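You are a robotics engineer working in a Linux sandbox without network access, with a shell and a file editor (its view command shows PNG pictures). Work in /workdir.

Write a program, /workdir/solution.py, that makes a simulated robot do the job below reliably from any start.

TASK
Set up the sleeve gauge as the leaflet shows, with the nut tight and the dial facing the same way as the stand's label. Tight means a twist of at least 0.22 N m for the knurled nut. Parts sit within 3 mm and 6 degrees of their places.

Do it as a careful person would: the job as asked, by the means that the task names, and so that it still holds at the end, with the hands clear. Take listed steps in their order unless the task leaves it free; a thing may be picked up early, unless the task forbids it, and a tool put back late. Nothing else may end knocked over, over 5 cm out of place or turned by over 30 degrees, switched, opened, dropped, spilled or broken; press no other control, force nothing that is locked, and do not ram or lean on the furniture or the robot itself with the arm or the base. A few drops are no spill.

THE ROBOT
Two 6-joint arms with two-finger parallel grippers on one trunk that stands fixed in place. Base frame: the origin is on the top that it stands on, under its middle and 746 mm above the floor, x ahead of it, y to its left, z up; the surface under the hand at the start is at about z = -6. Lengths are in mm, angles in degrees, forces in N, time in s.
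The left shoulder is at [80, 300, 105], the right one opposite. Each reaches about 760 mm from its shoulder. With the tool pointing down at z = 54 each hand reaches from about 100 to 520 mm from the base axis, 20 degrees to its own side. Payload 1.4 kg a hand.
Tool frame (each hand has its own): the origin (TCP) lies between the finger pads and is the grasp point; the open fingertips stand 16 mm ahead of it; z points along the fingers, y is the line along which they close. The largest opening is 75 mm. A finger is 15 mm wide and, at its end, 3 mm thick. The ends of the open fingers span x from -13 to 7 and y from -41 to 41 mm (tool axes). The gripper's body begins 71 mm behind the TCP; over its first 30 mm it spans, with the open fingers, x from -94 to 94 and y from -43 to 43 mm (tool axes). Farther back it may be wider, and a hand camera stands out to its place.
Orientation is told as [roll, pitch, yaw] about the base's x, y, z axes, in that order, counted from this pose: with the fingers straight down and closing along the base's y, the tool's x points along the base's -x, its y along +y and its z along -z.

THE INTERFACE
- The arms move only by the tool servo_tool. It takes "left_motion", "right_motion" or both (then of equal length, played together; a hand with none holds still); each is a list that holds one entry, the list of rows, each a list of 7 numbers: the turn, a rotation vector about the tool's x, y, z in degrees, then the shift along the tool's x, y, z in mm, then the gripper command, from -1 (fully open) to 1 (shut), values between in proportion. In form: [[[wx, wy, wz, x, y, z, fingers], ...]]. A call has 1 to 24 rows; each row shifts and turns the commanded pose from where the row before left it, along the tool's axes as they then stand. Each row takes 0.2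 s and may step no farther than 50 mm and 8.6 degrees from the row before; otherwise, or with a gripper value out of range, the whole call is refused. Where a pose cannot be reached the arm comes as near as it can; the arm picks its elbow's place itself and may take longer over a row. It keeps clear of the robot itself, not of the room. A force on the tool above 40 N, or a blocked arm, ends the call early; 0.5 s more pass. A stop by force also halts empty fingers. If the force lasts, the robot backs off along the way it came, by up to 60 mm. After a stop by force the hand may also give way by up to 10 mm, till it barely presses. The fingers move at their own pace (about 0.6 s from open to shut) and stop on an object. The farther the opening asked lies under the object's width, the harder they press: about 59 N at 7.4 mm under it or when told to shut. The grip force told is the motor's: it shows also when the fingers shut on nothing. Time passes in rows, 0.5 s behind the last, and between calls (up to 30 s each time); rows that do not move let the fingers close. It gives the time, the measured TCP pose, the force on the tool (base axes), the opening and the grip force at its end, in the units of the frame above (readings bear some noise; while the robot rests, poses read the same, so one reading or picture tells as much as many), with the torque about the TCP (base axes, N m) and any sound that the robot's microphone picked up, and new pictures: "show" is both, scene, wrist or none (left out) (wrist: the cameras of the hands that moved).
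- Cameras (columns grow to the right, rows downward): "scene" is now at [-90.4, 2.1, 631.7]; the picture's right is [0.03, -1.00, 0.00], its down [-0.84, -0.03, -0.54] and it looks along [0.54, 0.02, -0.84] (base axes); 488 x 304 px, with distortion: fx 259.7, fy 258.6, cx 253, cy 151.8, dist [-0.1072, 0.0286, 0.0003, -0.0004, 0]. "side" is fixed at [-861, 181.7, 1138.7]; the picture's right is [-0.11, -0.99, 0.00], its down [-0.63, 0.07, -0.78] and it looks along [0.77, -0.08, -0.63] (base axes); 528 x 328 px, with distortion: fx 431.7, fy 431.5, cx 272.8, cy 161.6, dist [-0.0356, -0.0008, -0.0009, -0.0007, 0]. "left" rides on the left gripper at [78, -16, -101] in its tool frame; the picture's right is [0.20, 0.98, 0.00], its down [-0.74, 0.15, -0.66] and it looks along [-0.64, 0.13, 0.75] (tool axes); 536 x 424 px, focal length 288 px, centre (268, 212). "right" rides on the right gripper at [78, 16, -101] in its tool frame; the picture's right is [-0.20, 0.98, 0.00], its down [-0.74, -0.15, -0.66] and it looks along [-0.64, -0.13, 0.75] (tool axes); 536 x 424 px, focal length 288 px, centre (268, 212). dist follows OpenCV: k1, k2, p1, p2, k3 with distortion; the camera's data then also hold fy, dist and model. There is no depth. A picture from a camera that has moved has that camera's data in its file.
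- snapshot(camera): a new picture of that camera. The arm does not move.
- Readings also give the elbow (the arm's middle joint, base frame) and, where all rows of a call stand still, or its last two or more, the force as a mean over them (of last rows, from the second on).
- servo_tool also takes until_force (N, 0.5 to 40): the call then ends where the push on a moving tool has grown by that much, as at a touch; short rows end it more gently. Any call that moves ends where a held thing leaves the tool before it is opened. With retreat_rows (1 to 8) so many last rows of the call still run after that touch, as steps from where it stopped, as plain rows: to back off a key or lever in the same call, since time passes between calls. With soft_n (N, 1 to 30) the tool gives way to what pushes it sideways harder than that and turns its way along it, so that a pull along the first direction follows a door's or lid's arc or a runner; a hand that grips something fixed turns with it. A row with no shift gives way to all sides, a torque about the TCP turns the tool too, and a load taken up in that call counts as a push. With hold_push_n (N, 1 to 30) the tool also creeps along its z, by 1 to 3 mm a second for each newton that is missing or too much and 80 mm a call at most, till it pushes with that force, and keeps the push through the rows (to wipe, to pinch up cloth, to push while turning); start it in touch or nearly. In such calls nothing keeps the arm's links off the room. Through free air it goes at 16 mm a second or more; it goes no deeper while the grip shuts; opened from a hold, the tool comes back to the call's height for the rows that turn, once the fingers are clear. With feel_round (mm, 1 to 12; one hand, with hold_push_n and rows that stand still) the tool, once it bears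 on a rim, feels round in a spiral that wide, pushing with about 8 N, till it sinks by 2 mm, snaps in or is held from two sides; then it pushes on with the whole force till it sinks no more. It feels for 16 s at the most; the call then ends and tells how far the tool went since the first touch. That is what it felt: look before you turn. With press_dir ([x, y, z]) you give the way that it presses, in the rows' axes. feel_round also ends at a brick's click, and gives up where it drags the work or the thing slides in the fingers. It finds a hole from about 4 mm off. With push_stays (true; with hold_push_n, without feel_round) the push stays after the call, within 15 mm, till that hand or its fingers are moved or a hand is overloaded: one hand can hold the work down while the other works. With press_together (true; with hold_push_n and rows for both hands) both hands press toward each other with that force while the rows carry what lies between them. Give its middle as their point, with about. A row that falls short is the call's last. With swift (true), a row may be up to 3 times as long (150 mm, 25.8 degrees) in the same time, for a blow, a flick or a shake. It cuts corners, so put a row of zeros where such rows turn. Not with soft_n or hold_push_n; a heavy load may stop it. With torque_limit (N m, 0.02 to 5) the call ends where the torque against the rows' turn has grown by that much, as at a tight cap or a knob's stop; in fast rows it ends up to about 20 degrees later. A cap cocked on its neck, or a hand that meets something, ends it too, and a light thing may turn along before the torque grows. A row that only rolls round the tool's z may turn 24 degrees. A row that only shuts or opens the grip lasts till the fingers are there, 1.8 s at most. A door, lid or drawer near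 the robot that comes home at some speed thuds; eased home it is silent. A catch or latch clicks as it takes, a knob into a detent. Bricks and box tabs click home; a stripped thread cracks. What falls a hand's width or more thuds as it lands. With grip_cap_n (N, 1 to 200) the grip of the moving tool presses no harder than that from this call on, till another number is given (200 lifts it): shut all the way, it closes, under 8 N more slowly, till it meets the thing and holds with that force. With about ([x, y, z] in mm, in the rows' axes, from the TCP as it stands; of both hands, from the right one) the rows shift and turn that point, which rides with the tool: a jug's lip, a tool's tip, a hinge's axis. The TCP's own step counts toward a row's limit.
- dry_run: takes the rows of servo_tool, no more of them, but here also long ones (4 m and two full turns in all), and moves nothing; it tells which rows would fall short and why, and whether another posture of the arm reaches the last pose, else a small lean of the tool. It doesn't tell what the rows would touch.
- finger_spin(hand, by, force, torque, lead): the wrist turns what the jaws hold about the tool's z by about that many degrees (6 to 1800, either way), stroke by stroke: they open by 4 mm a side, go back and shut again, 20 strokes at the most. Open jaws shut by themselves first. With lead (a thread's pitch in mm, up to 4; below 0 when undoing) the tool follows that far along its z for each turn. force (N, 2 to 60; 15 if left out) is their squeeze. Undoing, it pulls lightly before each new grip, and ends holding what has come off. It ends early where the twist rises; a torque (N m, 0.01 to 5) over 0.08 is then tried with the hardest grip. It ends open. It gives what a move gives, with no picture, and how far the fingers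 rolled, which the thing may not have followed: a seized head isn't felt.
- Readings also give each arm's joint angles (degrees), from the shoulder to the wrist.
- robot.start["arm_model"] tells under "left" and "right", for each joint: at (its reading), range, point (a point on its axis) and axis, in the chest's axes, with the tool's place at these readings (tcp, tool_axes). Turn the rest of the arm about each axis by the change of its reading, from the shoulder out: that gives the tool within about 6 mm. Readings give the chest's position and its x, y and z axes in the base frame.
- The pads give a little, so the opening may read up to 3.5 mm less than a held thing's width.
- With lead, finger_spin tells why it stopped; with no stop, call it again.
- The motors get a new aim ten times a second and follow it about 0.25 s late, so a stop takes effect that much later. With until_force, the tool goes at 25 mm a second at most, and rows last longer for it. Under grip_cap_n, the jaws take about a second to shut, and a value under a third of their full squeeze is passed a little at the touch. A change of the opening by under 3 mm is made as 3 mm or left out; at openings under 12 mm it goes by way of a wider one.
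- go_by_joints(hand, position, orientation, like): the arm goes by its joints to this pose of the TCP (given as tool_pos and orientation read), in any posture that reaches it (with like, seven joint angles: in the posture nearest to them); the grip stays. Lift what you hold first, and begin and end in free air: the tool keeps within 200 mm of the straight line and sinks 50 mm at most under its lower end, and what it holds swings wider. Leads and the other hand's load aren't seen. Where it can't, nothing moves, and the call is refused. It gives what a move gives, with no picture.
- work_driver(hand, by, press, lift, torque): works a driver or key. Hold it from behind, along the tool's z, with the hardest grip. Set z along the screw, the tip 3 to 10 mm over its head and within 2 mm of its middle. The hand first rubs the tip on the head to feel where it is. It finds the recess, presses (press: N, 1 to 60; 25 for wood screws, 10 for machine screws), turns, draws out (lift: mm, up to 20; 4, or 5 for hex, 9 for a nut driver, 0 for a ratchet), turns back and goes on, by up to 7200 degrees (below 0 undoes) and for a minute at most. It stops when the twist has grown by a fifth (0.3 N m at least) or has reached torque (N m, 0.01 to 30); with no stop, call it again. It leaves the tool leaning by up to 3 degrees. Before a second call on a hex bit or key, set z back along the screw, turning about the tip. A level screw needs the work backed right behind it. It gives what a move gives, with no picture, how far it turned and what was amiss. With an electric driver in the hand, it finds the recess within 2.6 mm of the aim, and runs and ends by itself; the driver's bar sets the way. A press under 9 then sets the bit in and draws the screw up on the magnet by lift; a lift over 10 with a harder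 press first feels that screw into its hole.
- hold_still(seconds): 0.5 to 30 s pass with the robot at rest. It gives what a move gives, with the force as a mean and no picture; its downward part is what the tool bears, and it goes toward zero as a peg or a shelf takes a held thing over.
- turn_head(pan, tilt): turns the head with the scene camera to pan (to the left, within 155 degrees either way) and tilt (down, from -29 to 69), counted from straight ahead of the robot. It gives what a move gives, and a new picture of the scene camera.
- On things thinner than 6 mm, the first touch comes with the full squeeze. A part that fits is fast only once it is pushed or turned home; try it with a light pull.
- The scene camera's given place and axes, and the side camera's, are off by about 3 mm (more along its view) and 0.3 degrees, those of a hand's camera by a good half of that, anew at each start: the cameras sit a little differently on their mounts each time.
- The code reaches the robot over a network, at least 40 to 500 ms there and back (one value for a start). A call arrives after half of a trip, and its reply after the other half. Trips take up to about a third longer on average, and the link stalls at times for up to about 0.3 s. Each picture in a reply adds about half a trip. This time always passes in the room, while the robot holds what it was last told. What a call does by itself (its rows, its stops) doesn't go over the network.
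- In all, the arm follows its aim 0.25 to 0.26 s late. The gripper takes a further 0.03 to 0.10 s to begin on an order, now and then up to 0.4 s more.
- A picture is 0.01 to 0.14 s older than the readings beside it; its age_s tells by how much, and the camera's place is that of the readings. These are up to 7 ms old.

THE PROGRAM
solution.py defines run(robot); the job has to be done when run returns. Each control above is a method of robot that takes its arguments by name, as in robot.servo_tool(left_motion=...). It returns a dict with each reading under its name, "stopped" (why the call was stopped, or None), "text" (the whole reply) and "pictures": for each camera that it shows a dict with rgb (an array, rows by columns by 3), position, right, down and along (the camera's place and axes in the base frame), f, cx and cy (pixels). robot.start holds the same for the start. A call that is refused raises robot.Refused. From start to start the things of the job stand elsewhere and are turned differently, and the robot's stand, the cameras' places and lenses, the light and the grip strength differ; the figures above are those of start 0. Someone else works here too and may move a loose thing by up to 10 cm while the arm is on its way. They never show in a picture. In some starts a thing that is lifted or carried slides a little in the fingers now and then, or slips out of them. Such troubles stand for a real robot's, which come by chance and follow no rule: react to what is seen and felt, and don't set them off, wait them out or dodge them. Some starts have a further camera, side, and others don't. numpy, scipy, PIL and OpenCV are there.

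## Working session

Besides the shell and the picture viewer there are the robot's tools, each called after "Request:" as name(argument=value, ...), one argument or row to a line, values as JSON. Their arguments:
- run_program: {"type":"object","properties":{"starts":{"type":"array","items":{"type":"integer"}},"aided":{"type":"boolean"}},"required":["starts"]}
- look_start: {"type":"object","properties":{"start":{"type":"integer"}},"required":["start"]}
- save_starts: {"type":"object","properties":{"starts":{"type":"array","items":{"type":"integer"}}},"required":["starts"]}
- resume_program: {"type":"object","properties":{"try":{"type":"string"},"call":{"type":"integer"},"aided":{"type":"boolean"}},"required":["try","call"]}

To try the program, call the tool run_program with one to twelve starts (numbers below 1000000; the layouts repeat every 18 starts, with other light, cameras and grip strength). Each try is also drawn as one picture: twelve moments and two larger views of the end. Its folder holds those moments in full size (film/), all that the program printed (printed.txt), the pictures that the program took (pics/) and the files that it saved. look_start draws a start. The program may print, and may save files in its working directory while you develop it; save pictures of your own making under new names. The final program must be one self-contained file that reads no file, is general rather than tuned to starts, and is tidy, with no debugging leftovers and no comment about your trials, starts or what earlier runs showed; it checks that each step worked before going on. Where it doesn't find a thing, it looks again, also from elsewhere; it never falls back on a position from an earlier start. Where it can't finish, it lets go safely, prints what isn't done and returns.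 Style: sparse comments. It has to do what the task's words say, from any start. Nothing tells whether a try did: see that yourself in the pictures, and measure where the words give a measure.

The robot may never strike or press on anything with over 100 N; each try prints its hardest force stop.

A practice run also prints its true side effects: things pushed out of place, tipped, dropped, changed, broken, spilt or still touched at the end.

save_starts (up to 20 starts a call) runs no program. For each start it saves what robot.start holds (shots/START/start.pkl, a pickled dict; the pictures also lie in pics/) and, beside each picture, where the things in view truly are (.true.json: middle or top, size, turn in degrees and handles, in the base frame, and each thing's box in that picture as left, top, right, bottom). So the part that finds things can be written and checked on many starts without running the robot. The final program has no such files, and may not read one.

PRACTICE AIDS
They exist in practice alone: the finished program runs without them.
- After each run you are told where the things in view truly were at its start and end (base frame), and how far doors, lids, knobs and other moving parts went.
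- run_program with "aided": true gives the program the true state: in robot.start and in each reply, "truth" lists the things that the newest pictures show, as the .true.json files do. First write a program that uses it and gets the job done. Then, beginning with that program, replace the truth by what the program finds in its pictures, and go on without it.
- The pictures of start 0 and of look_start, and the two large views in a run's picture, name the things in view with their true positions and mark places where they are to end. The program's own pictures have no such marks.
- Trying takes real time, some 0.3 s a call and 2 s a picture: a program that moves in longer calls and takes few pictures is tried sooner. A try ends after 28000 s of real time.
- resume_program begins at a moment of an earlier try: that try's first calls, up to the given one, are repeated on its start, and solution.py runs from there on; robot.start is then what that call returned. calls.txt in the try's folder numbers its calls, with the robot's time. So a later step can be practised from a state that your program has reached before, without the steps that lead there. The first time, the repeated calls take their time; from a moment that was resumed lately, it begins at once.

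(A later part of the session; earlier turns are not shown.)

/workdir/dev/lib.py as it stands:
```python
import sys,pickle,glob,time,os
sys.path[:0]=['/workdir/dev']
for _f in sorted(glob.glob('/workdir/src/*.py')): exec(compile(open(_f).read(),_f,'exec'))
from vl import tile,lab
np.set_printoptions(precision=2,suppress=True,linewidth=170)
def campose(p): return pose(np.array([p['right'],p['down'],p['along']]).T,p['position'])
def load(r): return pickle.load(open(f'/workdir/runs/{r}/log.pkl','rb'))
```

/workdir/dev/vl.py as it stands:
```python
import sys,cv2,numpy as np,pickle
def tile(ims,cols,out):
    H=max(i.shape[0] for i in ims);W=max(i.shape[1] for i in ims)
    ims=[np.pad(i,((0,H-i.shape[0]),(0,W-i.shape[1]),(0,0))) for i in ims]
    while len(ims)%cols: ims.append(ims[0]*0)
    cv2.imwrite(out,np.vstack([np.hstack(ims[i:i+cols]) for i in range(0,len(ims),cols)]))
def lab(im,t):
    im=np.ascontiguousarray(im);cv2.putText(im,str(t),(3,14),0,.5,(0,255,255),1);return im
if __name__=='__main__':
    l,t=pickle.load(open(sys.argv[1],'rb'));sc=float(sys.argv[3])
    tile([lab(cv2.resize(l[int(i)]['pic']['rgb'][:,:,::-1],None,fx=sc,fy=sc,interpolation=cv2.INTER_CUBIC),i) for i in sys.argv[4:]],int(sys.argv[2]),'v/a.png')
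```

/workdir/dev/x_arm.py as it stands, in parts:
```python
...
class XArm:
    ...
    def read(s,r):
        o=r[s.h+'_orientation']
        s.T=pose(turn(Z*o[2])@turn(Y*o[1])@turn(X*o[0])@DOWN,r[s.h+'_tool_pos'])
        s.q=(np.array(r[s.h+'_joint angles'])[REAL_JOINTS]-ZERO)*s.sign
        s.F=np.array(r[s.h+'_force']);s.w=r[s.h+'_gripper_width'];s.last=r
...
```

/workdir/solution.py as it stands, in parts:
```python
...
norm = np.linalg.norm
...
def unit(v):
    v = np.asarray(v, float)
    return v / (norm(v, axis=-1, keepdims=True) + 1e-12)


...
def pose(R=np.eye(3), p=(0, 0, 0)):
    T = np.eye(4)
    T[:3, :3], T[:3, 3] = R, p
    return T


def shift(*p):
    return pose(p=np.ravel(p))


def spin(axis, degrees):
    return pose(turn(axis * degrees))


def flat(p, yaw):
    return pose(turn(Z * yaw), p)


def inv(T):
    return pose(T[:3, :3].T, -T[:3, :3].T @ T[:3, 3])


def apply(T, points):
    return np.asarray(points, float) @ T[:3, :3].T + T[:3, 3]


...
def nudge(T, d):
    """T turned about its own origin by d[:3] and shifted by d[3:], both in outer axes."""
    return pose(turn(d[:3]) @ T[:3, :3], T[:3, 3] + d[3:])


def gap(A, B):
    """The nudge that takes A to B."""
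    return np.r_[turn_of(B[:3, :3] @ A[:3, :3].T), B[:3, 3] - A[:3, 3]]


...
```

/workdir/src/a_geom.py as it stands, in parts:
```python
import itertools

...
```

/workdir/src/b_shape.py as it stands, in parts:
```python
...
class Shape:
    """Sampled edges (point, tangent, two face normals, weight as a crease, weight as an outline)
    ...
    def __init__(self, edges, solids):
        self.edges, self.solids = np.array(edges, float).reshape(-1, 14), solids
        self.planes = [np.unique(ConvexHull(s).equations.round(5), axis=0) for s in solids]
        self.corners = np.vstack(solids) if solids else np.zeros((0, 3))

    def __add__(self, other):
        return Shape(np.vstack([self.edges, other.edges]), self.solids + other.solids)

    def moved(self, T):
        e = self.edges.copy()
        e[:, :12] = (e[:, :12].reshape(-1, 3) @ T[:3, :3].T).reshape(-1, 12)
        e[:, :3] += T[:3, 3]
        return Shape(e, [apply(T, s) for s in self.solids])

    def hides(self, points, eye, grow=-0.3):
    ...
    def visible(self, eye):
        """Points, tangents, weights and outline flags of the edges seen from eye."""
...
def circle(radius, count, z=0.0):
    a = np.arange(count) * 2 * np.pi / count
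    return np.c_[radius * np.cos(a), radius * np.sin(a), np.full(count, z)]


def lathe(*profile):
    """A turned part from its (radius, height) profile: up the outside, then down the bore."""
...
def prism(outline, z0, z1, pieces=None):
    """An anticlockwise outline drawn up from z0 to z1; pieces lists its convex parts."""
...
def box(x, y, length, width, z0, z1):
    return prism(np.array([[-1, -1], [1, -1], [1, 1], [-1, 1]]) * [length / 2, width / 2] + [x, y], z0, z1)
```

```bash
cd /workdir
cat > src/d_vision.py <<'E'


# ------------------------------------------------------------------ vision

def camera_pose(picture):
    axes = np.array([picture['right'], picture['down'], picture['along']], float).T
    u, _, vt = np.linalg.svd(axes)
    return pose(u @ vt, picture['position'])


def sample(image, uv):
    uv = np.asarray(uv, np.float32)
    grid = uv.reshape(-1, uv.shape[-2], 2)
    out = cv2.remap(image, grid, None, cv2.INTER_LINEAR, borderMode=cv2.BORDER_REPLICATE)
    return out.reshape(uv.shape[:-1] + image.shape[2:])


class View:
    """One picture, with its camera's pose and the pixels that the robot does not hide."""

    def __init__(self, picture):
        self.rgb = np.asarray(picture['rgb'], np.float32)
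        self.T = camera_pose(picture)
        self.f = np.array([picture['f'], picture.get('fy', picture['f'])], float)
        self.centre = np.array([picture['cx'], picture['cy']], float) - 0.5
        self.dist = np.array(picture.get('dist', np.zeros(5)), float)
        r, g, b = np.moveaxis(16 * np.sqrt(self.rgb + 8), 2, 0)
        channels = [((r + 2 * g + b) / 4, 0.6), (1.3 * (r - g), 0.9), (1.3 * ((r + g) / 2 - b), 0.9)]
        self.tone = np.dstack([cv2.GaussianBlur(c, (0, 0), blur) for c, blur in channels])
        self.du = cv2.Scharr(self.tone, -1, 1, 0, scale=1 / 32)
        self.dv = cv2.Scharr(self.tone, -1, 0, 1, scale=1 / 32)
        self.grain = float(np.median(np.sqrt((self.du ** 2 + self.dv ** 2).sum(2))))
        self.clear = np.zeros(self.rgb.shape[:2], np.uint8)
        self.clear[3:-3, 3:-3] = 1

    def pixels(self, local):
        xy = local[..., :2] / np.maximum(local[..., 2:], 5)
        r2 = np.minimum((xy * xy).sum(-1, keepdims=True), 3)
        return xy * (1 + self.dist[0] * r2 + self.dist[1] * r2 * r2) * self.f + self.centre

    def project(self, points):
        return self.pixels(apply(inv(self.T), points))

    def ground(self, uv, z):
        """Where the rays through these pixels meet the level z."""
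        xy = seen = (np.asarray(uv, float) - self.centre) / self.f
        for _ in range(6 * bool(self.dist.any())):
            r2 = (xy * xy).sum(-1, keepdims=True)
            xy = seen / (1 + self.dist[0] * r2 + self.dist[1] * r2 * r2)
        ray = xy @ self.T[:3, :2].T + self.T[:3, 2]
        return self.T[:3, 3] + ray * (z - self.T[2, 3]) / np.minimum(ray[..., 2:], -0.02)

    def shows(self, uv):
        u, v = np.moveaxis(np.rint(uv).astype(int), -1, 0)
        return self.clear[np.clip(v, 0, len(self.clear) - 1), np.clip(u, 0, self.clear.shape[1] - 1)] > 0

    def cover(self, solids, margin=4):
        """Marks convex solids, given in camera axes, as hiding what is behind them."""
        for solid in solids:
            if (solid[:, 2] > 10).sum() > 2:
                uv = np.clip(self.pixels(solid[solid[:, 2] > 10]), -3000, 3000)
                hull = cv2.convexHull(np.rint(uv).astype(np.int32))
                cv2.fillConvexPoly(self.clear, hull, 0)
                cv2.polylines(self.clear, [hull], True, 0, 2 * margin)

    def trace(self, shape, T, others=(), spacing=2.5, masked=True):
        """The model's visible edges: points, pixels, normals in the picture, weights."""
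        eye = self.T[:3, 3]
        points, tangents, weight, _ = shape.visible(apply(inv(T), eye))
        world = apply(T, points)
        uv = self.project(world)
        along = self.project(apply(T, points + 0.5 * tangents)) - uv
        normals = unit(np.c_[-along[:, 1], along[:, 0]])
        keep = self.shows(uv) if masked else np.ones(len(uv), bool)
        for other, at in others:
            keep[keep] = ~other.hides(apply(inv(at), world[keep]), apply(inv(at), eye), 0.7)
        keep = np.flatnonzero(keep)
        keep = keep[np.argsort(-weight[keep], kind='stable')]
        keep = keep[np.unique(np.floor(uv[keep] / spacing) @ [1, 4096], return_index=True)[1]]
        return points[keep], uv[keep], normals[keep], weight[keep]

    def edges_near(self, uv, normals, reach):
        """Offsets and strengths (0 to 1) of the picture's edges along each normal."""
        s = np.arange(-reach - 0.7, reach + 1, 0.7)
        line = uv[:, None] + normals[:, None] * s[:, None]
        side = np.c_[-normals[:, 1], normals[:, 0]][:, None]
        du, dv = (sum(sample(d, line + k * side) for k in (-1.2, 0, 1.2)) / 3 for d in (self.du, self.dv))
        nu, nv = normals.T[:, :, None, None]
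        across, askew = norm(du * nu + dv * nv, axis=2), norm(dv * nu - du * nv, axis=2)
        a, b, c = across[:, :-2], across[:, 1:-1], across[:, 2:]
        offset = s[1:-1] + 0.35 * (a - c) / np.minimum(a - 2 * b + c, -1e-6)
        power = np.maximum(b - 1.2 * askew[:, 1:-1] - 0.5 * self.grain, 0)
        strength = power / (power + 2.5 + self.grain) * ((b >= a) & (b > c) & self.shows(line[:, 1:-1]))
        strength *= (b / (ndimage.maximum_filter1d(b, 9, axis=1) + 1e-6)) ** 2
        best = np.argsort(-strength, 1)[:, :4]
        return np.take_along_axis(offset, best, 1).clip(-99, 99), np.take_along_axis(strength, best, 1)


class Fit:
    """A model pulled onto the edges in some views, from a first guess with the given spread."""

    def __init__(self, views, shape, guess, spread, others=(), reach=8, start=None):
        spread = np.asarray(spread, float)
        prior = np.diag(spread ** -2.0) if spread.ndim == 1 else np.linalg.inv(spread)
        self.T = guess if start is None else start
        self.score, self.count, self.information = 0.0, 0, np.zeros((6, 6))
        width = reach / 2
        while True:
            traces = [(view, *view.trace(shape, self.T, others)) for view in views]
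            traces = [(*t, *t[0].edges_near(t[2], t[3], 2 * width + 1.5)) for t in traces if len(t[1]) > 3]
            if not traces:
                return
            for _ in range(4):
                pull = self.weigh(traces, width)
                step = np.linalg.solve(self.information + prior, pull - prior @ gap(guess, self.T))
                self.T = nudge(self.T, step)
            if width <= 0.8:
                break
            width = max(0.8, width * 0.55)
        self.weigh(traces, 1.0)
        self.strain = float(np.sqrt(gap(guess, self.T) @ prior @ gap(guess, self.T)))

    def weigh(self, traces, width):
        self.information, pull, found, total, self.count = np.zeros((6, 6)), np.zeros(6), 0.0, 0.0, 0
        for view, points, uv, normals, weight, offsets, strengths in traces:
            world = apply(self.T, points)
            now = view.project(world)
            slope = np.stack([((view.project(world + 0.1 * a) - now) * normals).sum(1) * 10 for a in (X, Y, Z)], 1)
            jacobian = np.c_[np.radians(np.cross(world - self.T[:3, 3], slope)), slope]
            miss = offsets - ((now - uv) * normals).sum(1, keepdims=True)
            match = strengths * np.exp(-0.5 * (miss / width) ** 2)
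            share = weight[:, None] * match / (match.sum(1, keepdims=True) + 0.25)
            self.information += jacobian.T @ (jacobian * share.sum(1, keepdims=True))
            pull += jacobian.T @ (share * miss).sum(1)
            found, total = found + weight @ match.max(1), total + weight.sum()
            self.count += len(points)
        self.score = found / total
        return pull
E
cat > dev/stand0.py <<'E'
from lib import *
def fingers(w):
    out=[]
    for s in(-1,1):
        tip=[(7,0,16),(7,1.5,16),(-4,0,16),(-4,1.5,16),(-14,0,9),(-14,2.5,9)];mid=[(7,.5,-11),(7,6.5,-11),(-31,.5,-11),(-31,6.5,-11)]
        root=[(7,2.5,-52),(7,22.5,-52),(-62,2.5,-52),(-62,22.5,-52),(7,3,-70),(7,23,-70),(-90,3,-70),(-90,23,-70)]
        for P in (tip+mid,mid+root): out.append((np.array(P)+[0,w/2,0])*[1,s,1])
    out.append(box(-44,0,102,90,-101,-61).solids[0])
    return out
def mkview(x):
    v=View(x['pic']);v.cover([apply(inv(v.T)@x['T'],s) for s in fingers(x['w'])],6);return v
P0=dict(L=210,W=120,H=16,ch=1.,bx=95,by=50,br=5.8,bh=3,px=-55,sx=27,sy=34,sw=6,sl=16,sl2=30,sh=6,cx=25,cr=10,cz=64,cz2=67,cr2=8,tr=6,tz=84,tz2=85,tr2=5,nx=80,nr=5,nz=72,nz2=76,nr2=3)
def stand(p):
    g=type('G',(),p)
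    s=box(0,0,g.L,g.W,-g.H,-g.ch)
    s.edges[:,12]=.15
    for a in(-1,1):
        for b in(-1,1): s+=prism(circle(g.br,6),0,g.bh).moved(shift(a*g.bx,b*g.by,0))
        s+=box(g.px+a*g.sx,0,g.sw,g.sl,0,g.sh)+box(g.px,a*g.sy,g.sl2,g.sw,0,g.sh)
    s+=lathe((0,0),(g.cr,0),(g.cr,g.cz),(g.cr2,g.cz2),(g.tr,g.cz2),(g.tr,g.tz),(g.tr2,g.tz2),(0,g.tz2)).moved(shift(g.cx,0,0))
    s+=lathe((0,0),(g.nr,0),(g.nr,g.nz),(g.nr2,g.nz2),(0,g.nz2)).moved(shift(g.nx,0,0))
    return s
def draw(v,items,sc=2,others=()):
    im=cv2.resize(v.rgb[:,:,::-1].astype(np.uint8),None,fx=sc,fy=sc,interpolation=cv2.INTER_CUBIC)
    for sh,T in items:
        for u in v.trace(sh,T,others)[1]: cv2.circle(im,tuple(np.rint((u+.5)*sc-.5).astype(int)),0 if sc<3 else 1,(0,0,255),-1)
    return im
def coarse(v,sh,T):
    r,g,b=np.moveaxis(cv2.GaussianBlur(v.rgb,(0,0),1.5),2,0);m=np.clip(((b-r)/(b+r+10)-.06)*20,-1,1)*v.clear
    gy,gx=np.mgrid[-150:151:3,-190:191:3];pts=apply(T,np.stack([gx,gy,gx*0],-1));o=sample(m.astype(np.float32),v.project(pts))
    best=None
    for yaw in range(-30,31,2):
        k=apply(spin(Z,-yaw),np.stack([gx,gy,gx*0],-1));k=((abs(k[...,0])<106)&(abs(k[...,1])<61)).astype(np.float32)
        c=cv2.filter2D(o,-1,k,borderType=cv2.BORDER_CONSTANT)-.001*np.hypot(gx,gy);i=np.unravel_index(c.argmax(),c.shape)
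        if best is None or c[i]>best[0]: best=(c[i],T@flat([gx[i],gy[i],0],yaw))
    return best[1]
if __name__=='__main__':
    sh=stand(P0);out=[];ims=[]
    for r,c in(('004_start0',(299,55,10)),('004_start10',(303,0,10)),('005_start17',(330,5,13)),('005_start8',(299,60,12))):
        l,t=load(r)
        for i,x in enumerate(l):
            if x['tag']!='stand': continue
            v=mkview(x);T=coarse(v,sh,flat(c,-80));t0=time.time();f=Fit([v],sh,T,[4,4,4,10,10,10],reach=14)
            print(r,i,round(f.score,2),f.count,gap(flat(c,-80),f.T),round(time.time()-t0,2)) if i%6==0 else 0
            out.append((r,i,f.T,f.score))
            if i%11==0: ims.append(lab(draw(v,[(sh,f.T)],1.2)[:330],f'{r} {i} {f.score:.2f}'))
    tile(ims[:12],3,'v/a.png');pickle.dump(out,open('dev/st.pkl','wb'))
E
python3 dev/stand0.py
```

```text
004_start0 0 0.47 647 [ 0.07  4.1   1.39 -0.58  3.34 -6.1 ] 0.06
004_start0 6 0.52 605 [-0.91  2.47  1.18 -4.46  8.02  1.38] 0.05
004_start0 12 0.41 690 [-0.78  3.35  0.44 -4.04  6.57 -0.74] 0.05
004_start0 18 0.39 769 [ 0.77  4.37  2.68 -1.86  0.73  1.61] 0.06
004_start0 30 0.42 497 [  0.17   3.37  -2.16  -3.22 -19.74  -5.73] 0.05
004_start0 36 0.46 592 [ -2.55   4.11  -2.19   6.47 -19.12 -11.17] 0.05
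004_start0 42 0.41 879 [ -1.3    5.46  -2.35  -3.36 -10.99  -5.3 ] 0.06
004_start0 48 0.33 722 [ -1.88   3.75  -2.67   1.31 -20.87  -7.65] 0.06
004_start10 0 0.46 692 [-0.57  2.7  -5.85  0.76 -8.46 -6.63] 0.06
004_start10 6 0.49 762 [-0.96  0.89 -6.46 -1.95 -7.05  6.47] 0.06
004_start10 12 0.49 657 [ 0.11  3.32 -5.78 -2.79  0.1  -1.58] 0.05
004_start10 18 0.53 605 [ -0.22   2.64  -6.25  -2.84 -10.74   2.16] 0.06
004_start10 30 0.52 585 [-0.21  1.87 -3.42 -0.71  1.81 -0.37] 0.05
004_start10 36 0.36 810 [-0.02  1.97 -3.43  5.78 -2.89  1.44] 0.06
004_start10 42 0.39 758 [ 0.21  1.84 -4.31  4.82 -2.38  1.27] 0.06
005_start17 0 0.47 681 [ -1.47  -2.63   5.07   4.01 -29.73  11.73] 0.06
005_start17 30 0.42 636 [-0.45  0.94  4.3   0.39 -8.07 -0.07] 0.05
005_start8 0 0.51 684 [ 2.67  0.72  0.36 -4.33 -8.14 -2.82] 0.06
005_start8 30 0.42 748 [ -1.62   4.15   5.55   2.37 -24.02  -3.09] 0.06
```

View /workdir/v/a.png

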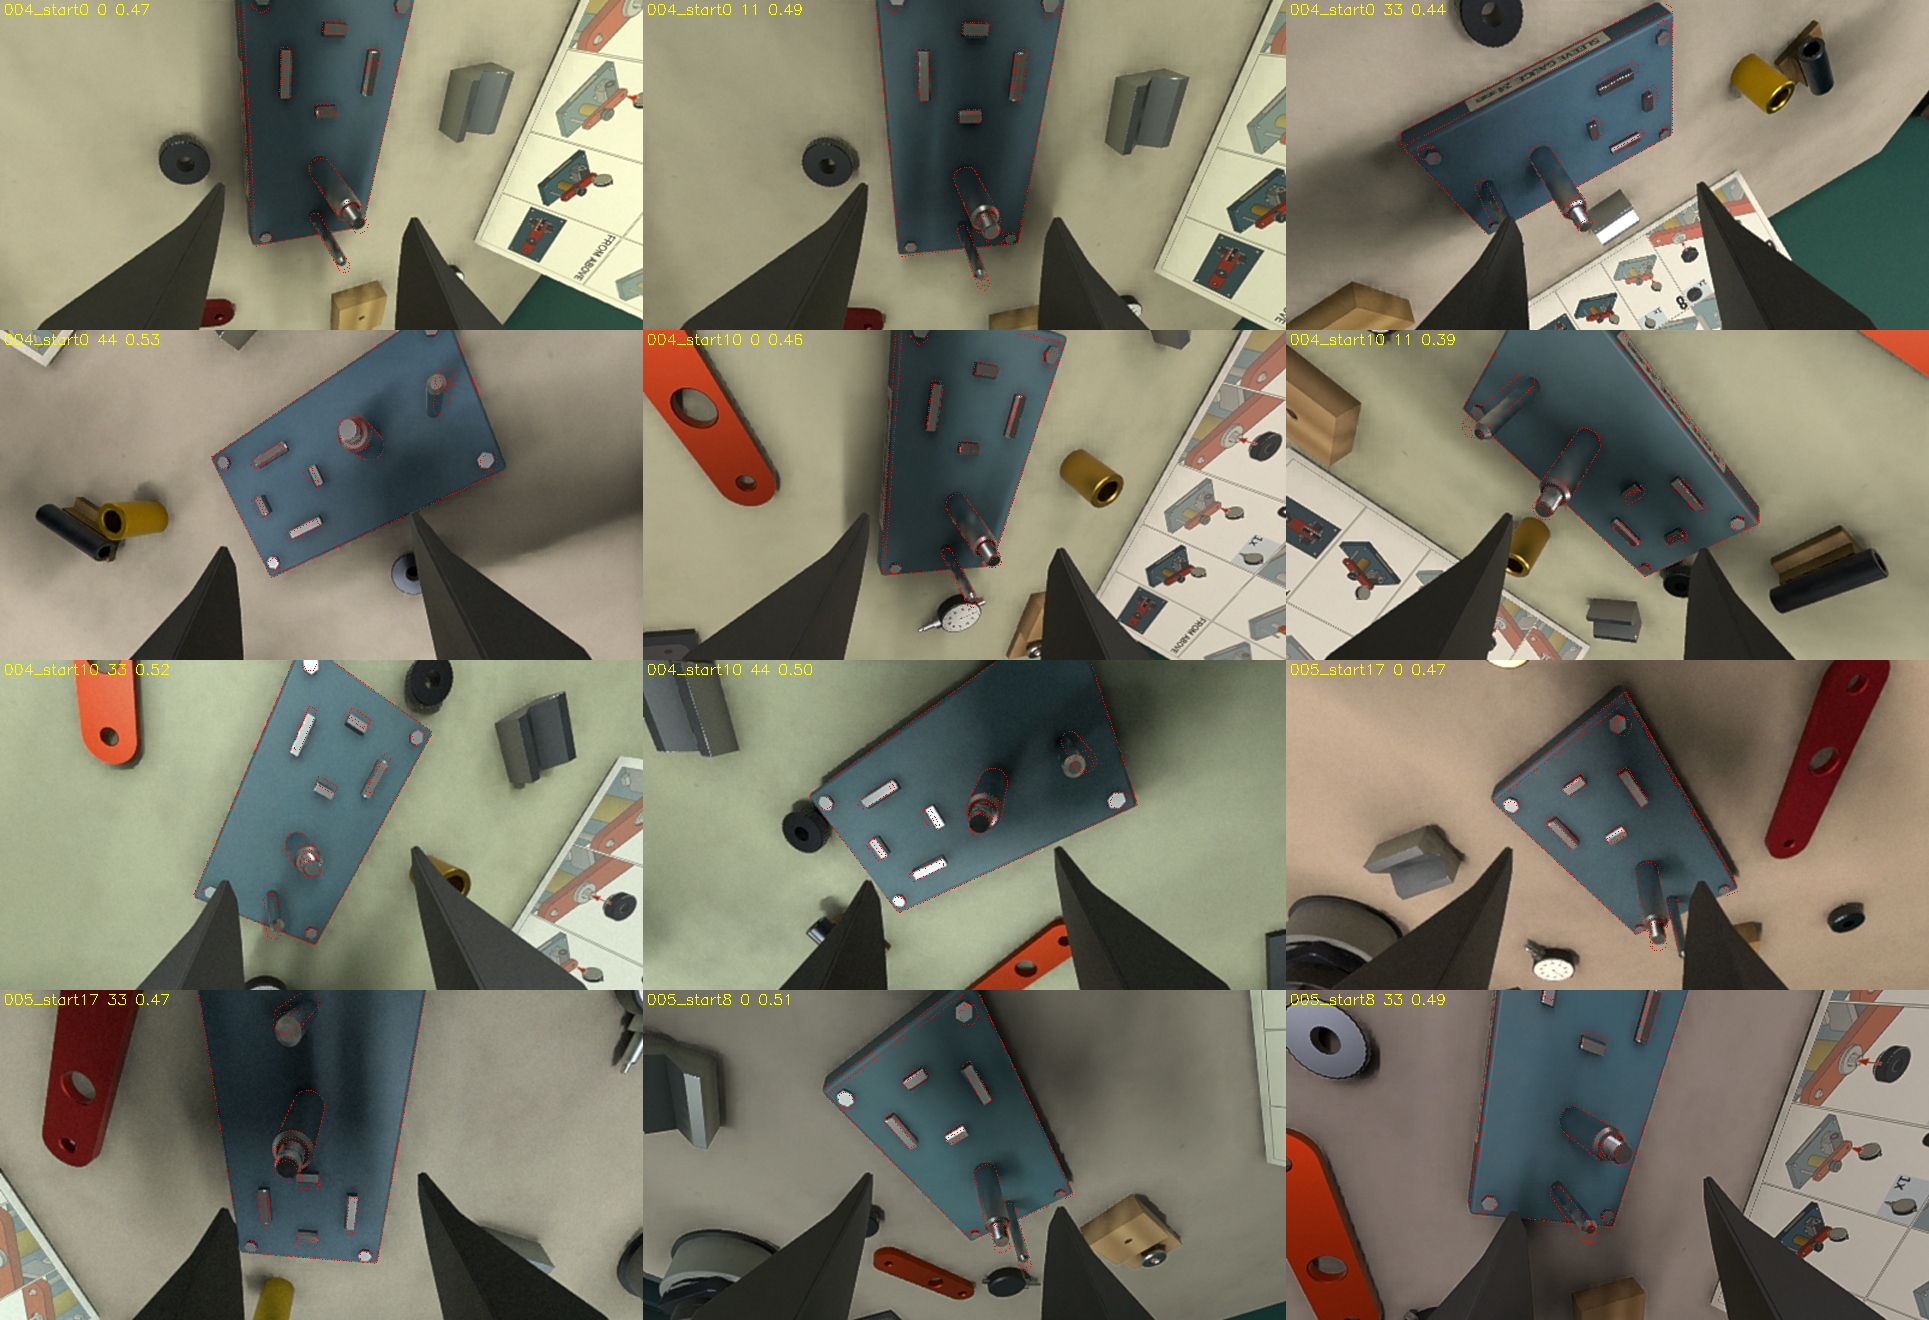

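```bash
cd /workdir; python3 - <<'E'
s=open('src/b_shape.py').read()
s=s.replace('''        self.planes = [np.unique(ConvexHull(s).equations.round(5), axis=0) for s in solids]
        self.corners = np.vstack(solids) if solids else np.zeros((0, 3))
''','''        self.corners = np.vstack(solids) if solids else np.zeros((0, 3))

    @functools.cached_property
    def planes(self):
        return [np.unique(ConvexHull(s).equations.round(5), axis=0) for s in self.solids]
''')
open('src/b_shape.py','w').write(s)
s=open('src/a_geom.py').read().replace('import itertools','import functools\nimport itertools');open('src/a_geom.py','w').write(s)
E
cat > dev/tune.py <<'E'
from stand0 import *
def score(sh,VT,others=None,wd=.8):
    f=t=0
    for v,T in VT:
        p,uv,n,w=v.trace(sh,T,spacing=1.2)
        if len(p)<3: continue
        o,s=v.edges_near(uv,n,2.5);f+=w@(s*np.exp(-.5*(o/wd)**2)).max(1);t+=w.sum()
    return f/t
def tune(build,P,keys,VT,steps):
    for k in keys:
        ks=k.split('+');sc=[]
        for d in steps:
            try: sc.append(score(build(type('G',(),{**P,**{a:P[a]+d for a in ks}})),VT))
            except Exception as e: sc.append(0)
        d=steps[int(np.argmax(sc))]
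        for a in ks: P[a]=round(P[a]+d,2)
    return max(sc)
E
cat > dev/t6.py <<'E'
from tune import *
st=pickle.load(open('dev/st.pkl','rb'));L={r:load(r)[0] for r in set(s[0] for s in st)}
sel=[s for k,s in enumerate(st) if s[3]>.38 and (k%4==0 or s[0]>'005')]
VT=[(mkview(L[r][i]),T) for r,i,T,_ in sel];print(len(VT))
P=dict(P0,nx=77,px=-53,bx=96,cz3=67,sw2=4,sh2=3)
def plate(g):
    s=box(0,0,g.L,g.W,-g.H,-g.ch);s.edges[:,12]=.15;return s
def bolts(g): return functools.reduce(Shape.__add__,[prism(circle(g.br,6),0,g.bh).moved(flat((a*g.bx,b*g.by,0),g.ba)) for a in(-1,1) for b in(-1,1)])
def stops(g): return functools.reduce(Shape.__add__,[box(g.px+a*g.sx,0,g.sw,g.sl,0,g.sh)+box(g.px,a*g.sy,g.sl2,g.sw,0,g.sh) for a in(-1,1)])
def col(g): return lathe((0,0),(g.cr,0),(g.cr,g.cz),(g.cr2,g.cz2),(g.tr,g.cz2),(g.tr,g.tz),(g.tr2,g.tz2),(0,g.tz2)).moved(shift(g.cx,0,0))
def pin(g): return lathe((0,0),(g.nr,0),(g.nr,g.nz),(g.nr2,g.nz2),(0,g.nz2)).moved(shift(g.nx,0,0))
P['ba']=0
print([round(score(bolts(type('G',(),dict(P,ba=a))),VT),2) for a in range(0,60,6)])
tune(bolts,P,['ba'],VT,list(range(0,60,6)))
for steps in([-3,-2,-1,0,1,2,3],[-1,-.5,0,.5,1],[-.5,-.25,0,.25,.5],[-.2,0,.2],[-.1,0,.1]):
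    print([round(x,3) for x in(tune(plate,P,['W','H','ch'],VT,steps),tune(bolts,P,['bx','by','br','bh'],VT,steps),tune(stops,P,['px','sx','sy','sw','sl','sl2','sh'],VT,steps),
    tune(col,P,['cx','cr','cz+cz2','tz+tz2','cz','cz2','cr2','tr','tz','tz2','tr2'],VT,steps),tune(pin,P,['nx','nr','nz+nz2','nz','nz2','nr2'],VT,steps))])
    g=type('G',(),P);sh=plate(g)+bolts(g)+stops(g)+col(g)+pin(g)
    F=[Fit([v],sh,T,[4,4,4,10,10,10],reach=3) for v,T in VT];VT=[(v,f.T) for (v,_),f in zip(VT,F)]
    print(P,np.mean([f.score for f in F]),flush=True)
pickle.dump((P,sh.edges,sh.solids),open('dev/stP.pkl','wb'))
ims=[]
for v,T in VT[-20::2]:
  for c in((25,0,70),(77,0,65),(-28,0,0)):
    u=v.project(apply(T,c)).astype(int)
    if 25<u[0]<500 and 25<u[1] and v.shows(u):
        for it in([],[(sh,T)]): ims.append(draw(v,it,6)[(u[1]-25)*6:(u[1]+25)*6,(u[0]-25)*6:(u[0]+25)*6][::-1,::-1])
tile(ims[:24],6,'v/a.png')
E
time python3 dev/t6.py
```

```text
43
[np.float64(0.22), np.float64(0.22), np.float64(0.22), np.float64(0.23), np.float64(0.23), np.float64(0.23), np.float64(0.23), np.float64(0.23), np.float64(0.22), np.float64(0.22)]
[np.float64(0.647), np.float64(0.313), np.float64(0.428), np.float64(0.367), np.float64(0.352)]
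{'L': 210, 'W': 120, 'H': 16, 'ch': 1.0, 'bx': 95, 'by': 49, 'br': 4.8, 'bh': 2, 'px': -50, 'sx': 28, 'sy': 34, 'sw': 6, 'sl': 16, 'sl2': 30, 'sh': 6, 'cx': 25, 'cr': 10, 'cz': 64, 'cz2': 67, 'cr2': 8, 'tr': 6, 'tz': 80, 'tz2': 83, 'tr2': 5, 'nx': 76, 'nr': 5, 'nz': 68, 'nz2': 71, 'nr2': 3, 'cz3': 67, 'sw2': 4, 'sh2': 3, 'ba': 30} 0.5642531328106462
[np.float64(0.656), np.float64(0.351), np.float64(0.467), np.float64(0.403), np.float64(0.448)]
{'L': 210, 'W': 120, 'H': 16.5, 'ch': 1.0, 'bx': 95, 'by': 49, 'br': 5.3, 'bh': 2, 'px': -50.5, 'sx': 27.5, 'sy': 34, 'sw': 6, 'sl': 15.5, 'sl2': 29.5, 'sh': 6, 'cx': 25, 'cr': 10, 'cz': 64.5, 'cz2': 67, 'cr2': 8, 'tr': 6, 'tz': 78.5, 'tz2': 82.5, 'tr2': 5, 'nx': 76, 'nr': 5, 'nz': 67.5, 'nz2': 71, 'nr2': 3, 'cz3': 67, 'sw2': 4, 'sh2': 3, 'ba': 30} 0.5707183792519319
[np.float64(0.654), np.float64(0.366), np.float64(0.489), np.float64(0.417), np.float64(0.464)]
{'L': 210, 'W': 120.25, 'H': 16.75, 'ch': 1.25, 'bx': 94.75, 'by': 49, 'br': 5.3, 'bh': 2.5, 'px': -50.5, 'sx': 27.5, 'sy': 33.75, 'sw': 6, 'sl': 15.5, 'sl2': 29.75, 'sh': 6, 'cx': 25, 'cr': 10, 'cz': 64.25, 'cz2': 66.75, 'cr2': 8.25, 'tr': 6, 'tz': 78.75, 'tz2': 82.5, 'tr2': 5, 'nx': 75.75, 'nr': 4.75, 'nz': 68.0, 'nz2': 71, 'nr2': 3, 'cz3': 67, 'sw2': 4, 'sh2': 3, 'ba': 30} 0.5778420380294673
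[np.float64(0.658), np.float64(0.383), np.float64(0.494), np.float64(0.422), np.float64(0.466)]
{'L': 210, 'W': 120.25, 'H': 16.95, 'ch': 1.25, 'bx': 94.55, 'by': 48.8, 'br': 5.3, 'bh': 2.7, 'px': -50.5, 'sx': 27.5, 'sy': 33.75, 'sw': 5.8, 'sl': 15.7, 'sl2': 29.75, 'sh': 5.8, 'cx': 25, 'cr': 10, 'cz': 64.45, 'cz2': 66.95, 'cr2': 8.25, 'tr': 6, 'tz': 78.75, 'tz2': 82.5, 'tr2': 5, 'nx': 75.55, 'nr': 4.75, 'nz': 67.8, 'nz2': 71.2, 'nr2': 3, 'cz3': 67, 'sw2': 4, 'sh2': 3, 'ba': 30} 0.5811148723942108
[np.float64(0.664), np.float64(0.383), np.float64(0.498), np.float64(0.423), np.float64(0.469)]
{'L': 210, 'W': 120.15, 'H': 17.05, 'ch': 1.25, 'bx': 94.45, 'by': 48.7, 'br': 5.4, 'bh': 2.8, 'px': -50.5, 'sx': 27.6, 'sy': 33.75, 'sw': 5.9, 'sl': 15.7, 'sl2': 29.65, 'sh': 5.8, 'cx': 25, 'cr': 10, 'cz': 64.45, 'cz2': 66.95, 'cr2': 8.25, 'tr': 5.9, 'tz': 78.55, 'tz2': 82.4, 'tr2': 5, 'nx': 75.45, 'nr': 4.85, 'nz': 67.9, 'nz2': 71.2, 'nr2': 3, 'cz3': 67, 'sw2': 4, 'sh2': 3, 'ba': 30} 0.5819667951380908
real	0m55.587s
user	0m54.367s
sys	0m2.041s
```

View /workdir/v/a.png

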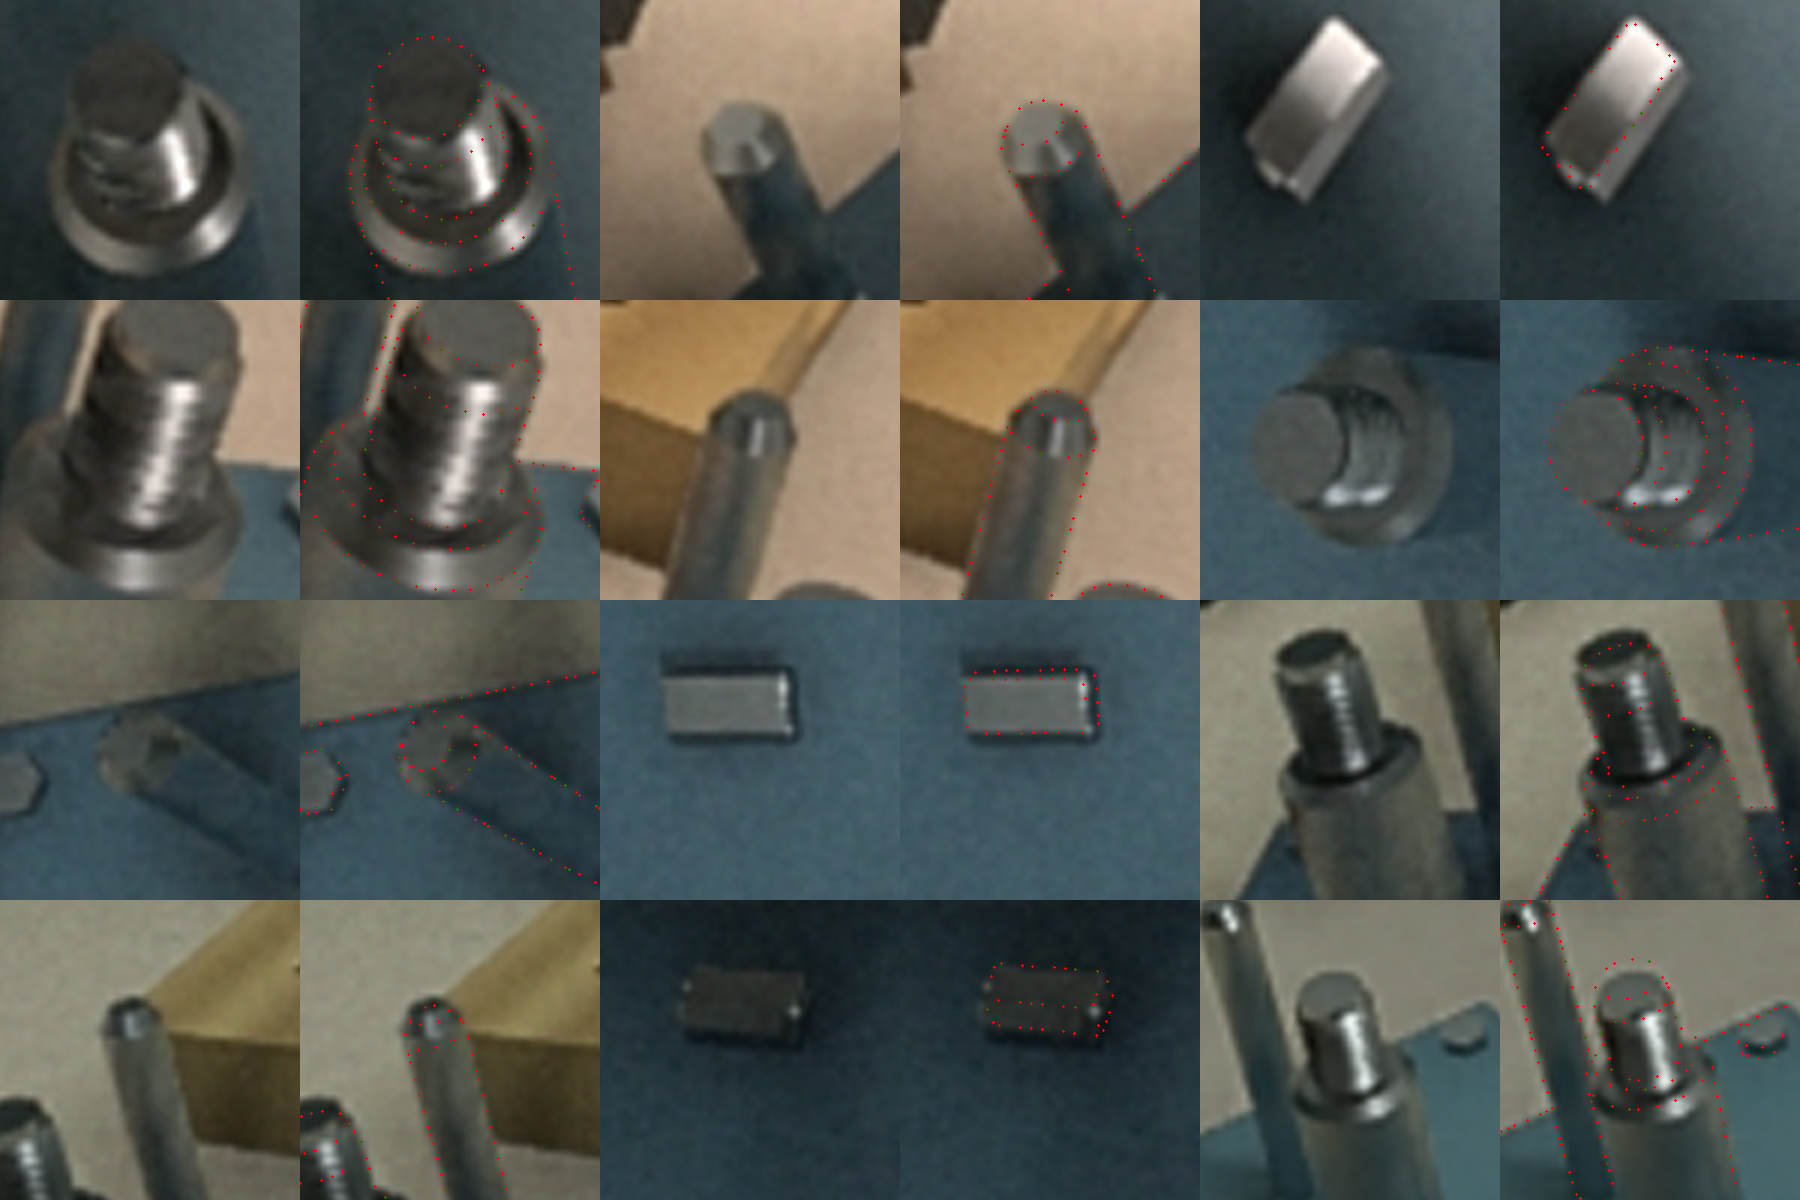

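```bash
cd /workdir; cat > dev/bundle.py <<'E'
from stand0 import *
from scipy.spatial import cKDTree
G=lambda P:type('G',(),P)
def bundle(build,P,keys,VT,widths,groups=None,prior=None):
    """joint GN over shape params, poses, optional intrinsics per group"""
    ng=0 if groups is None else max(groups)+1;K=np.zeros((ng,4));base=[(v.f.copy(),v.centre.copy()) for v,T in VT];T0=[T for v,T in VT]
    pr=np.diag(np.array(prior if prior else [9,9,9,30,30,30.])**-2.)
    for wd in widths:
        sh=build(G(P));tree=cKDTree(sh.edges[:,:3]);D=[]
        for k in keys:
            for e in(1e-4,-1e-4):
                s2=build(G({**P,k:P[k]+e}))
                if len(s2.edges)==len(sh.edges): D.append((s2.edges[:,:3]-sh.edges[:,:3])/e);break
            else: D.append(sh.edges[:,:3]*0)
        D=np.array(D).reshape(len(keys),-1,3);n=len(keys)+4*ng;H=np.eye(n)*2.;b=np.zeros(n);keep=[];sc=[]
        for j,(v,T) in enumerate(VT):
            p,uv,nn,w=v.trace(sh,T,spacing=1.5);o,s=v.edges_near(uv,nn,2*wd+1.5);idx=tree.query(p)[1]
            m=s*np.exp(-.5*(o/wd)**2);sh_=w[:,None]*m/(m.sum(1,keepdims=True)+.25);W=sh_.sum(1);r=(sh_*o).sum(1);sc.append(w@m.max(1)/w.sum())
            wp=apply(T,p);sl=np.stack([((v.project(wp+.1*a)-uv)*nn).sum(1)*10 for a in(X,Y,Z)],1)
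            Jp=np.c_[np.radians(np.cross(wp-T[:3,3],sl)),sl];Js=np.zeros((len(p),n))
            Js[:,:len(keys)]=((D[:,idx]@T[:3,:3].T)*sl).sum(2).T
            if ng:
                xy=(uv-v.centre)/v.f;a=len(keys)+4*groups[j];rad=(xy*nn).sum(1)
                Js[:,a:a+4]=np.c_[rad,nn,rad*(xy**2).sum(1)]
            A=np.linalg.inv(Jp.T@(Jp*W[:,None])+pr);B=Jp.T@(Js*W[:,None]);c=Jp.T@r-pr@gap(T0[j],T)
            H+=Js.T@(Js*W[:,None])-B.T@A@B;b+=Js.T@r-B.T@A@c;keep.append((A,B,c))
        d=np.linalg.solve(H,b)*1.3
        for k,x in zip(keys,d): P[k]=round(float(P[k]+x),3)
        K+=d[len(keys):].reshape(-1,4)
        for j,(A,B,c) in enumerate(keep):
            v,T=VT[j];VT[j]=(v,nudge(T,A@(c*1.3-B@d)))
            if ng: k=K[groups[j]];v.f=base[j][0]+k[0];v.centre=base[j][1]+k[1:3];v.dist[0]=k[3]/288
    print({k:round(P[k],2) for k in keys},'score',np.mean(sc).round(3),np.min(sc).round(2))
    if ng: print(K.T)
    return sc
E
cat > dev/t7.py <<'E'
from bundle import *
st=pickle.load(open('dev/st.pkl','rb'));L={r:load(r)[0] for r in set(s[0] for s in st)}
P=dict(L=210,W=120,H=17,ch=1.5,bx=94,by=49,br=5.4,bh=3,px=-50,sx=24,sy=30,sw=6,sl=16,sl2=30,sh=6,sc=2,sz=3,cx=25,cr=10,cz=64,cz2=66,cr2=8,tr=6,tz=80.5,tz2=82,tr2=5,nx=75,nr=5,nz=67,nz2=71,nr2=3)
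def build(g):
    s=box(0,0,g.L,g.W,-g.H,-g.ch);s.edges[:,12]=.15
    def stop(d,l): return prism([(d,0),(d+g.sw,0),(d+g.sw,g.sh),(d+g.sc,g.sh),(d,g.sz)],-l/2,l/2).moved(spin(X,90))
    for a in(-1,1):
        for b in(-1,1): s+=prism(circle(g.br,6),0,g.bh).moved(flat((a*g.bx,b*g.by,0),30))
    for a in(0,180): s+=stop(g.sx,g.sl).moved(flat((g.px,0,0),a))+stop(g.sy,g.sl2).moved(flat((g.px,0,0),a+90))
    s+=lathe((0,0),(g.cr,0),(g.cr,g.cz),(g.cr2,g.cz2),(g.tr,g.cz2),(g.tr,g.tz),(g.tr2,g.tz2),(0,g.tz2)).moved(shift(g.cx,0,0))
    return s+lathe((0,0),(g.nr,0),(g.nr,g.nz),(g.nr2,g.nz2),(0,g.nz2)).moved(shift(g.nx,0,0))
sh=build(G(P));VT=[];gr=[];names=sorted(L)
for r,i,T,_ in st:
    v=mkview(L[r][i]);VT.append((v,Fit([v],sh,T,[4,4,4,10,10,10],reach=8).T));gr.append(names.index(r)*2+(L[r][i]['h']=='right'))
keys=[k for k in P if k not in('px','nx')]
bundle(build,P,keys,VT,[1.5,1.2,1,1,.8,.8,.8,.8])
pickle.dump([(r,i,T,Fit([v],build(G(P)),T,[4,4,4,10,10,10],reach=1.5).information) for (r,i,_,_),(v,T) in zip(st,VT)],open('dev/st2.pkl','wb'))
bundle(build,P,keys,VT,[1.2,1,1,.8,.8,.8,.8],gr)
E
time python3 dev/t7.py
```

```text
{'L': 209.08, 'W': 119.21, 'H': 22.04, 'ch': 3.19, 'bx': 93.06, 'by': 48.05, 'br': 5.38, 'bh': 2.59, 'sx': 24.26, 'sy': 30.3, 'sw': 6.1, 'sl': 15.86, 'sl2': 29.79, 'sh': 4.29, 'sc': -0.01, 'sz': 4.1, 'cx': 24.94, 'cr': 9.91, 'cz': 62.8, 'cz2': 65.19, 'cr2': 8.19, 'tr': 5.28, 'tz': 80.39, 'tz2': 80.71, 'tr2': 5.0, 'nr': 4.86, 'nz': 66.26, 'nz2': 69.48, 'nr2': 2.82} score 0.576 0.46
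{'L': 209.61, 'W': 119.3, 'H': 22.07, 'ch': 3.35, 'bx': 93.26, 'by': 48.11, 'br': 5.41, 'bh': 2.49, 'sx': 24.36, 'sy': 30.34, 'sw': 6.04, 'sl': 15.87, 'sl2': 29.83, 'sh': 4.38, 'sc': -0.03, 'sz': 4.77, 'cx': 24.87, 'cr': 9.9, 'cz': 62.97, 'cz2': 65.37, 'cr2': 8.19, 'tr': 5.28, 'tz': 80.59, 'tz2': 80.87, 'tr2': 4.99, 'nr': 4.88, 'nz': 66.48, 'nz2': 69.66, 'nr2': 2.82} score 0.576 0.46
[[ 0.79 -0.98  0.98  0.63  0.11  0.42 -0.49  1.34]
 [ 0.2   0.99 -0.64 -0.   -0.77  0.63 -0.99  0.31]
 [ 5.16  4.12  6.33  6.63  3.08  3.39  2.35  4.32]
 [-5.12 -4.79 -6.24 -6.23 -1.64 -2.84 -2.07 -5.  ]]
real	0m59.614s
user	1m7.447s
sys	0m1.563s
```

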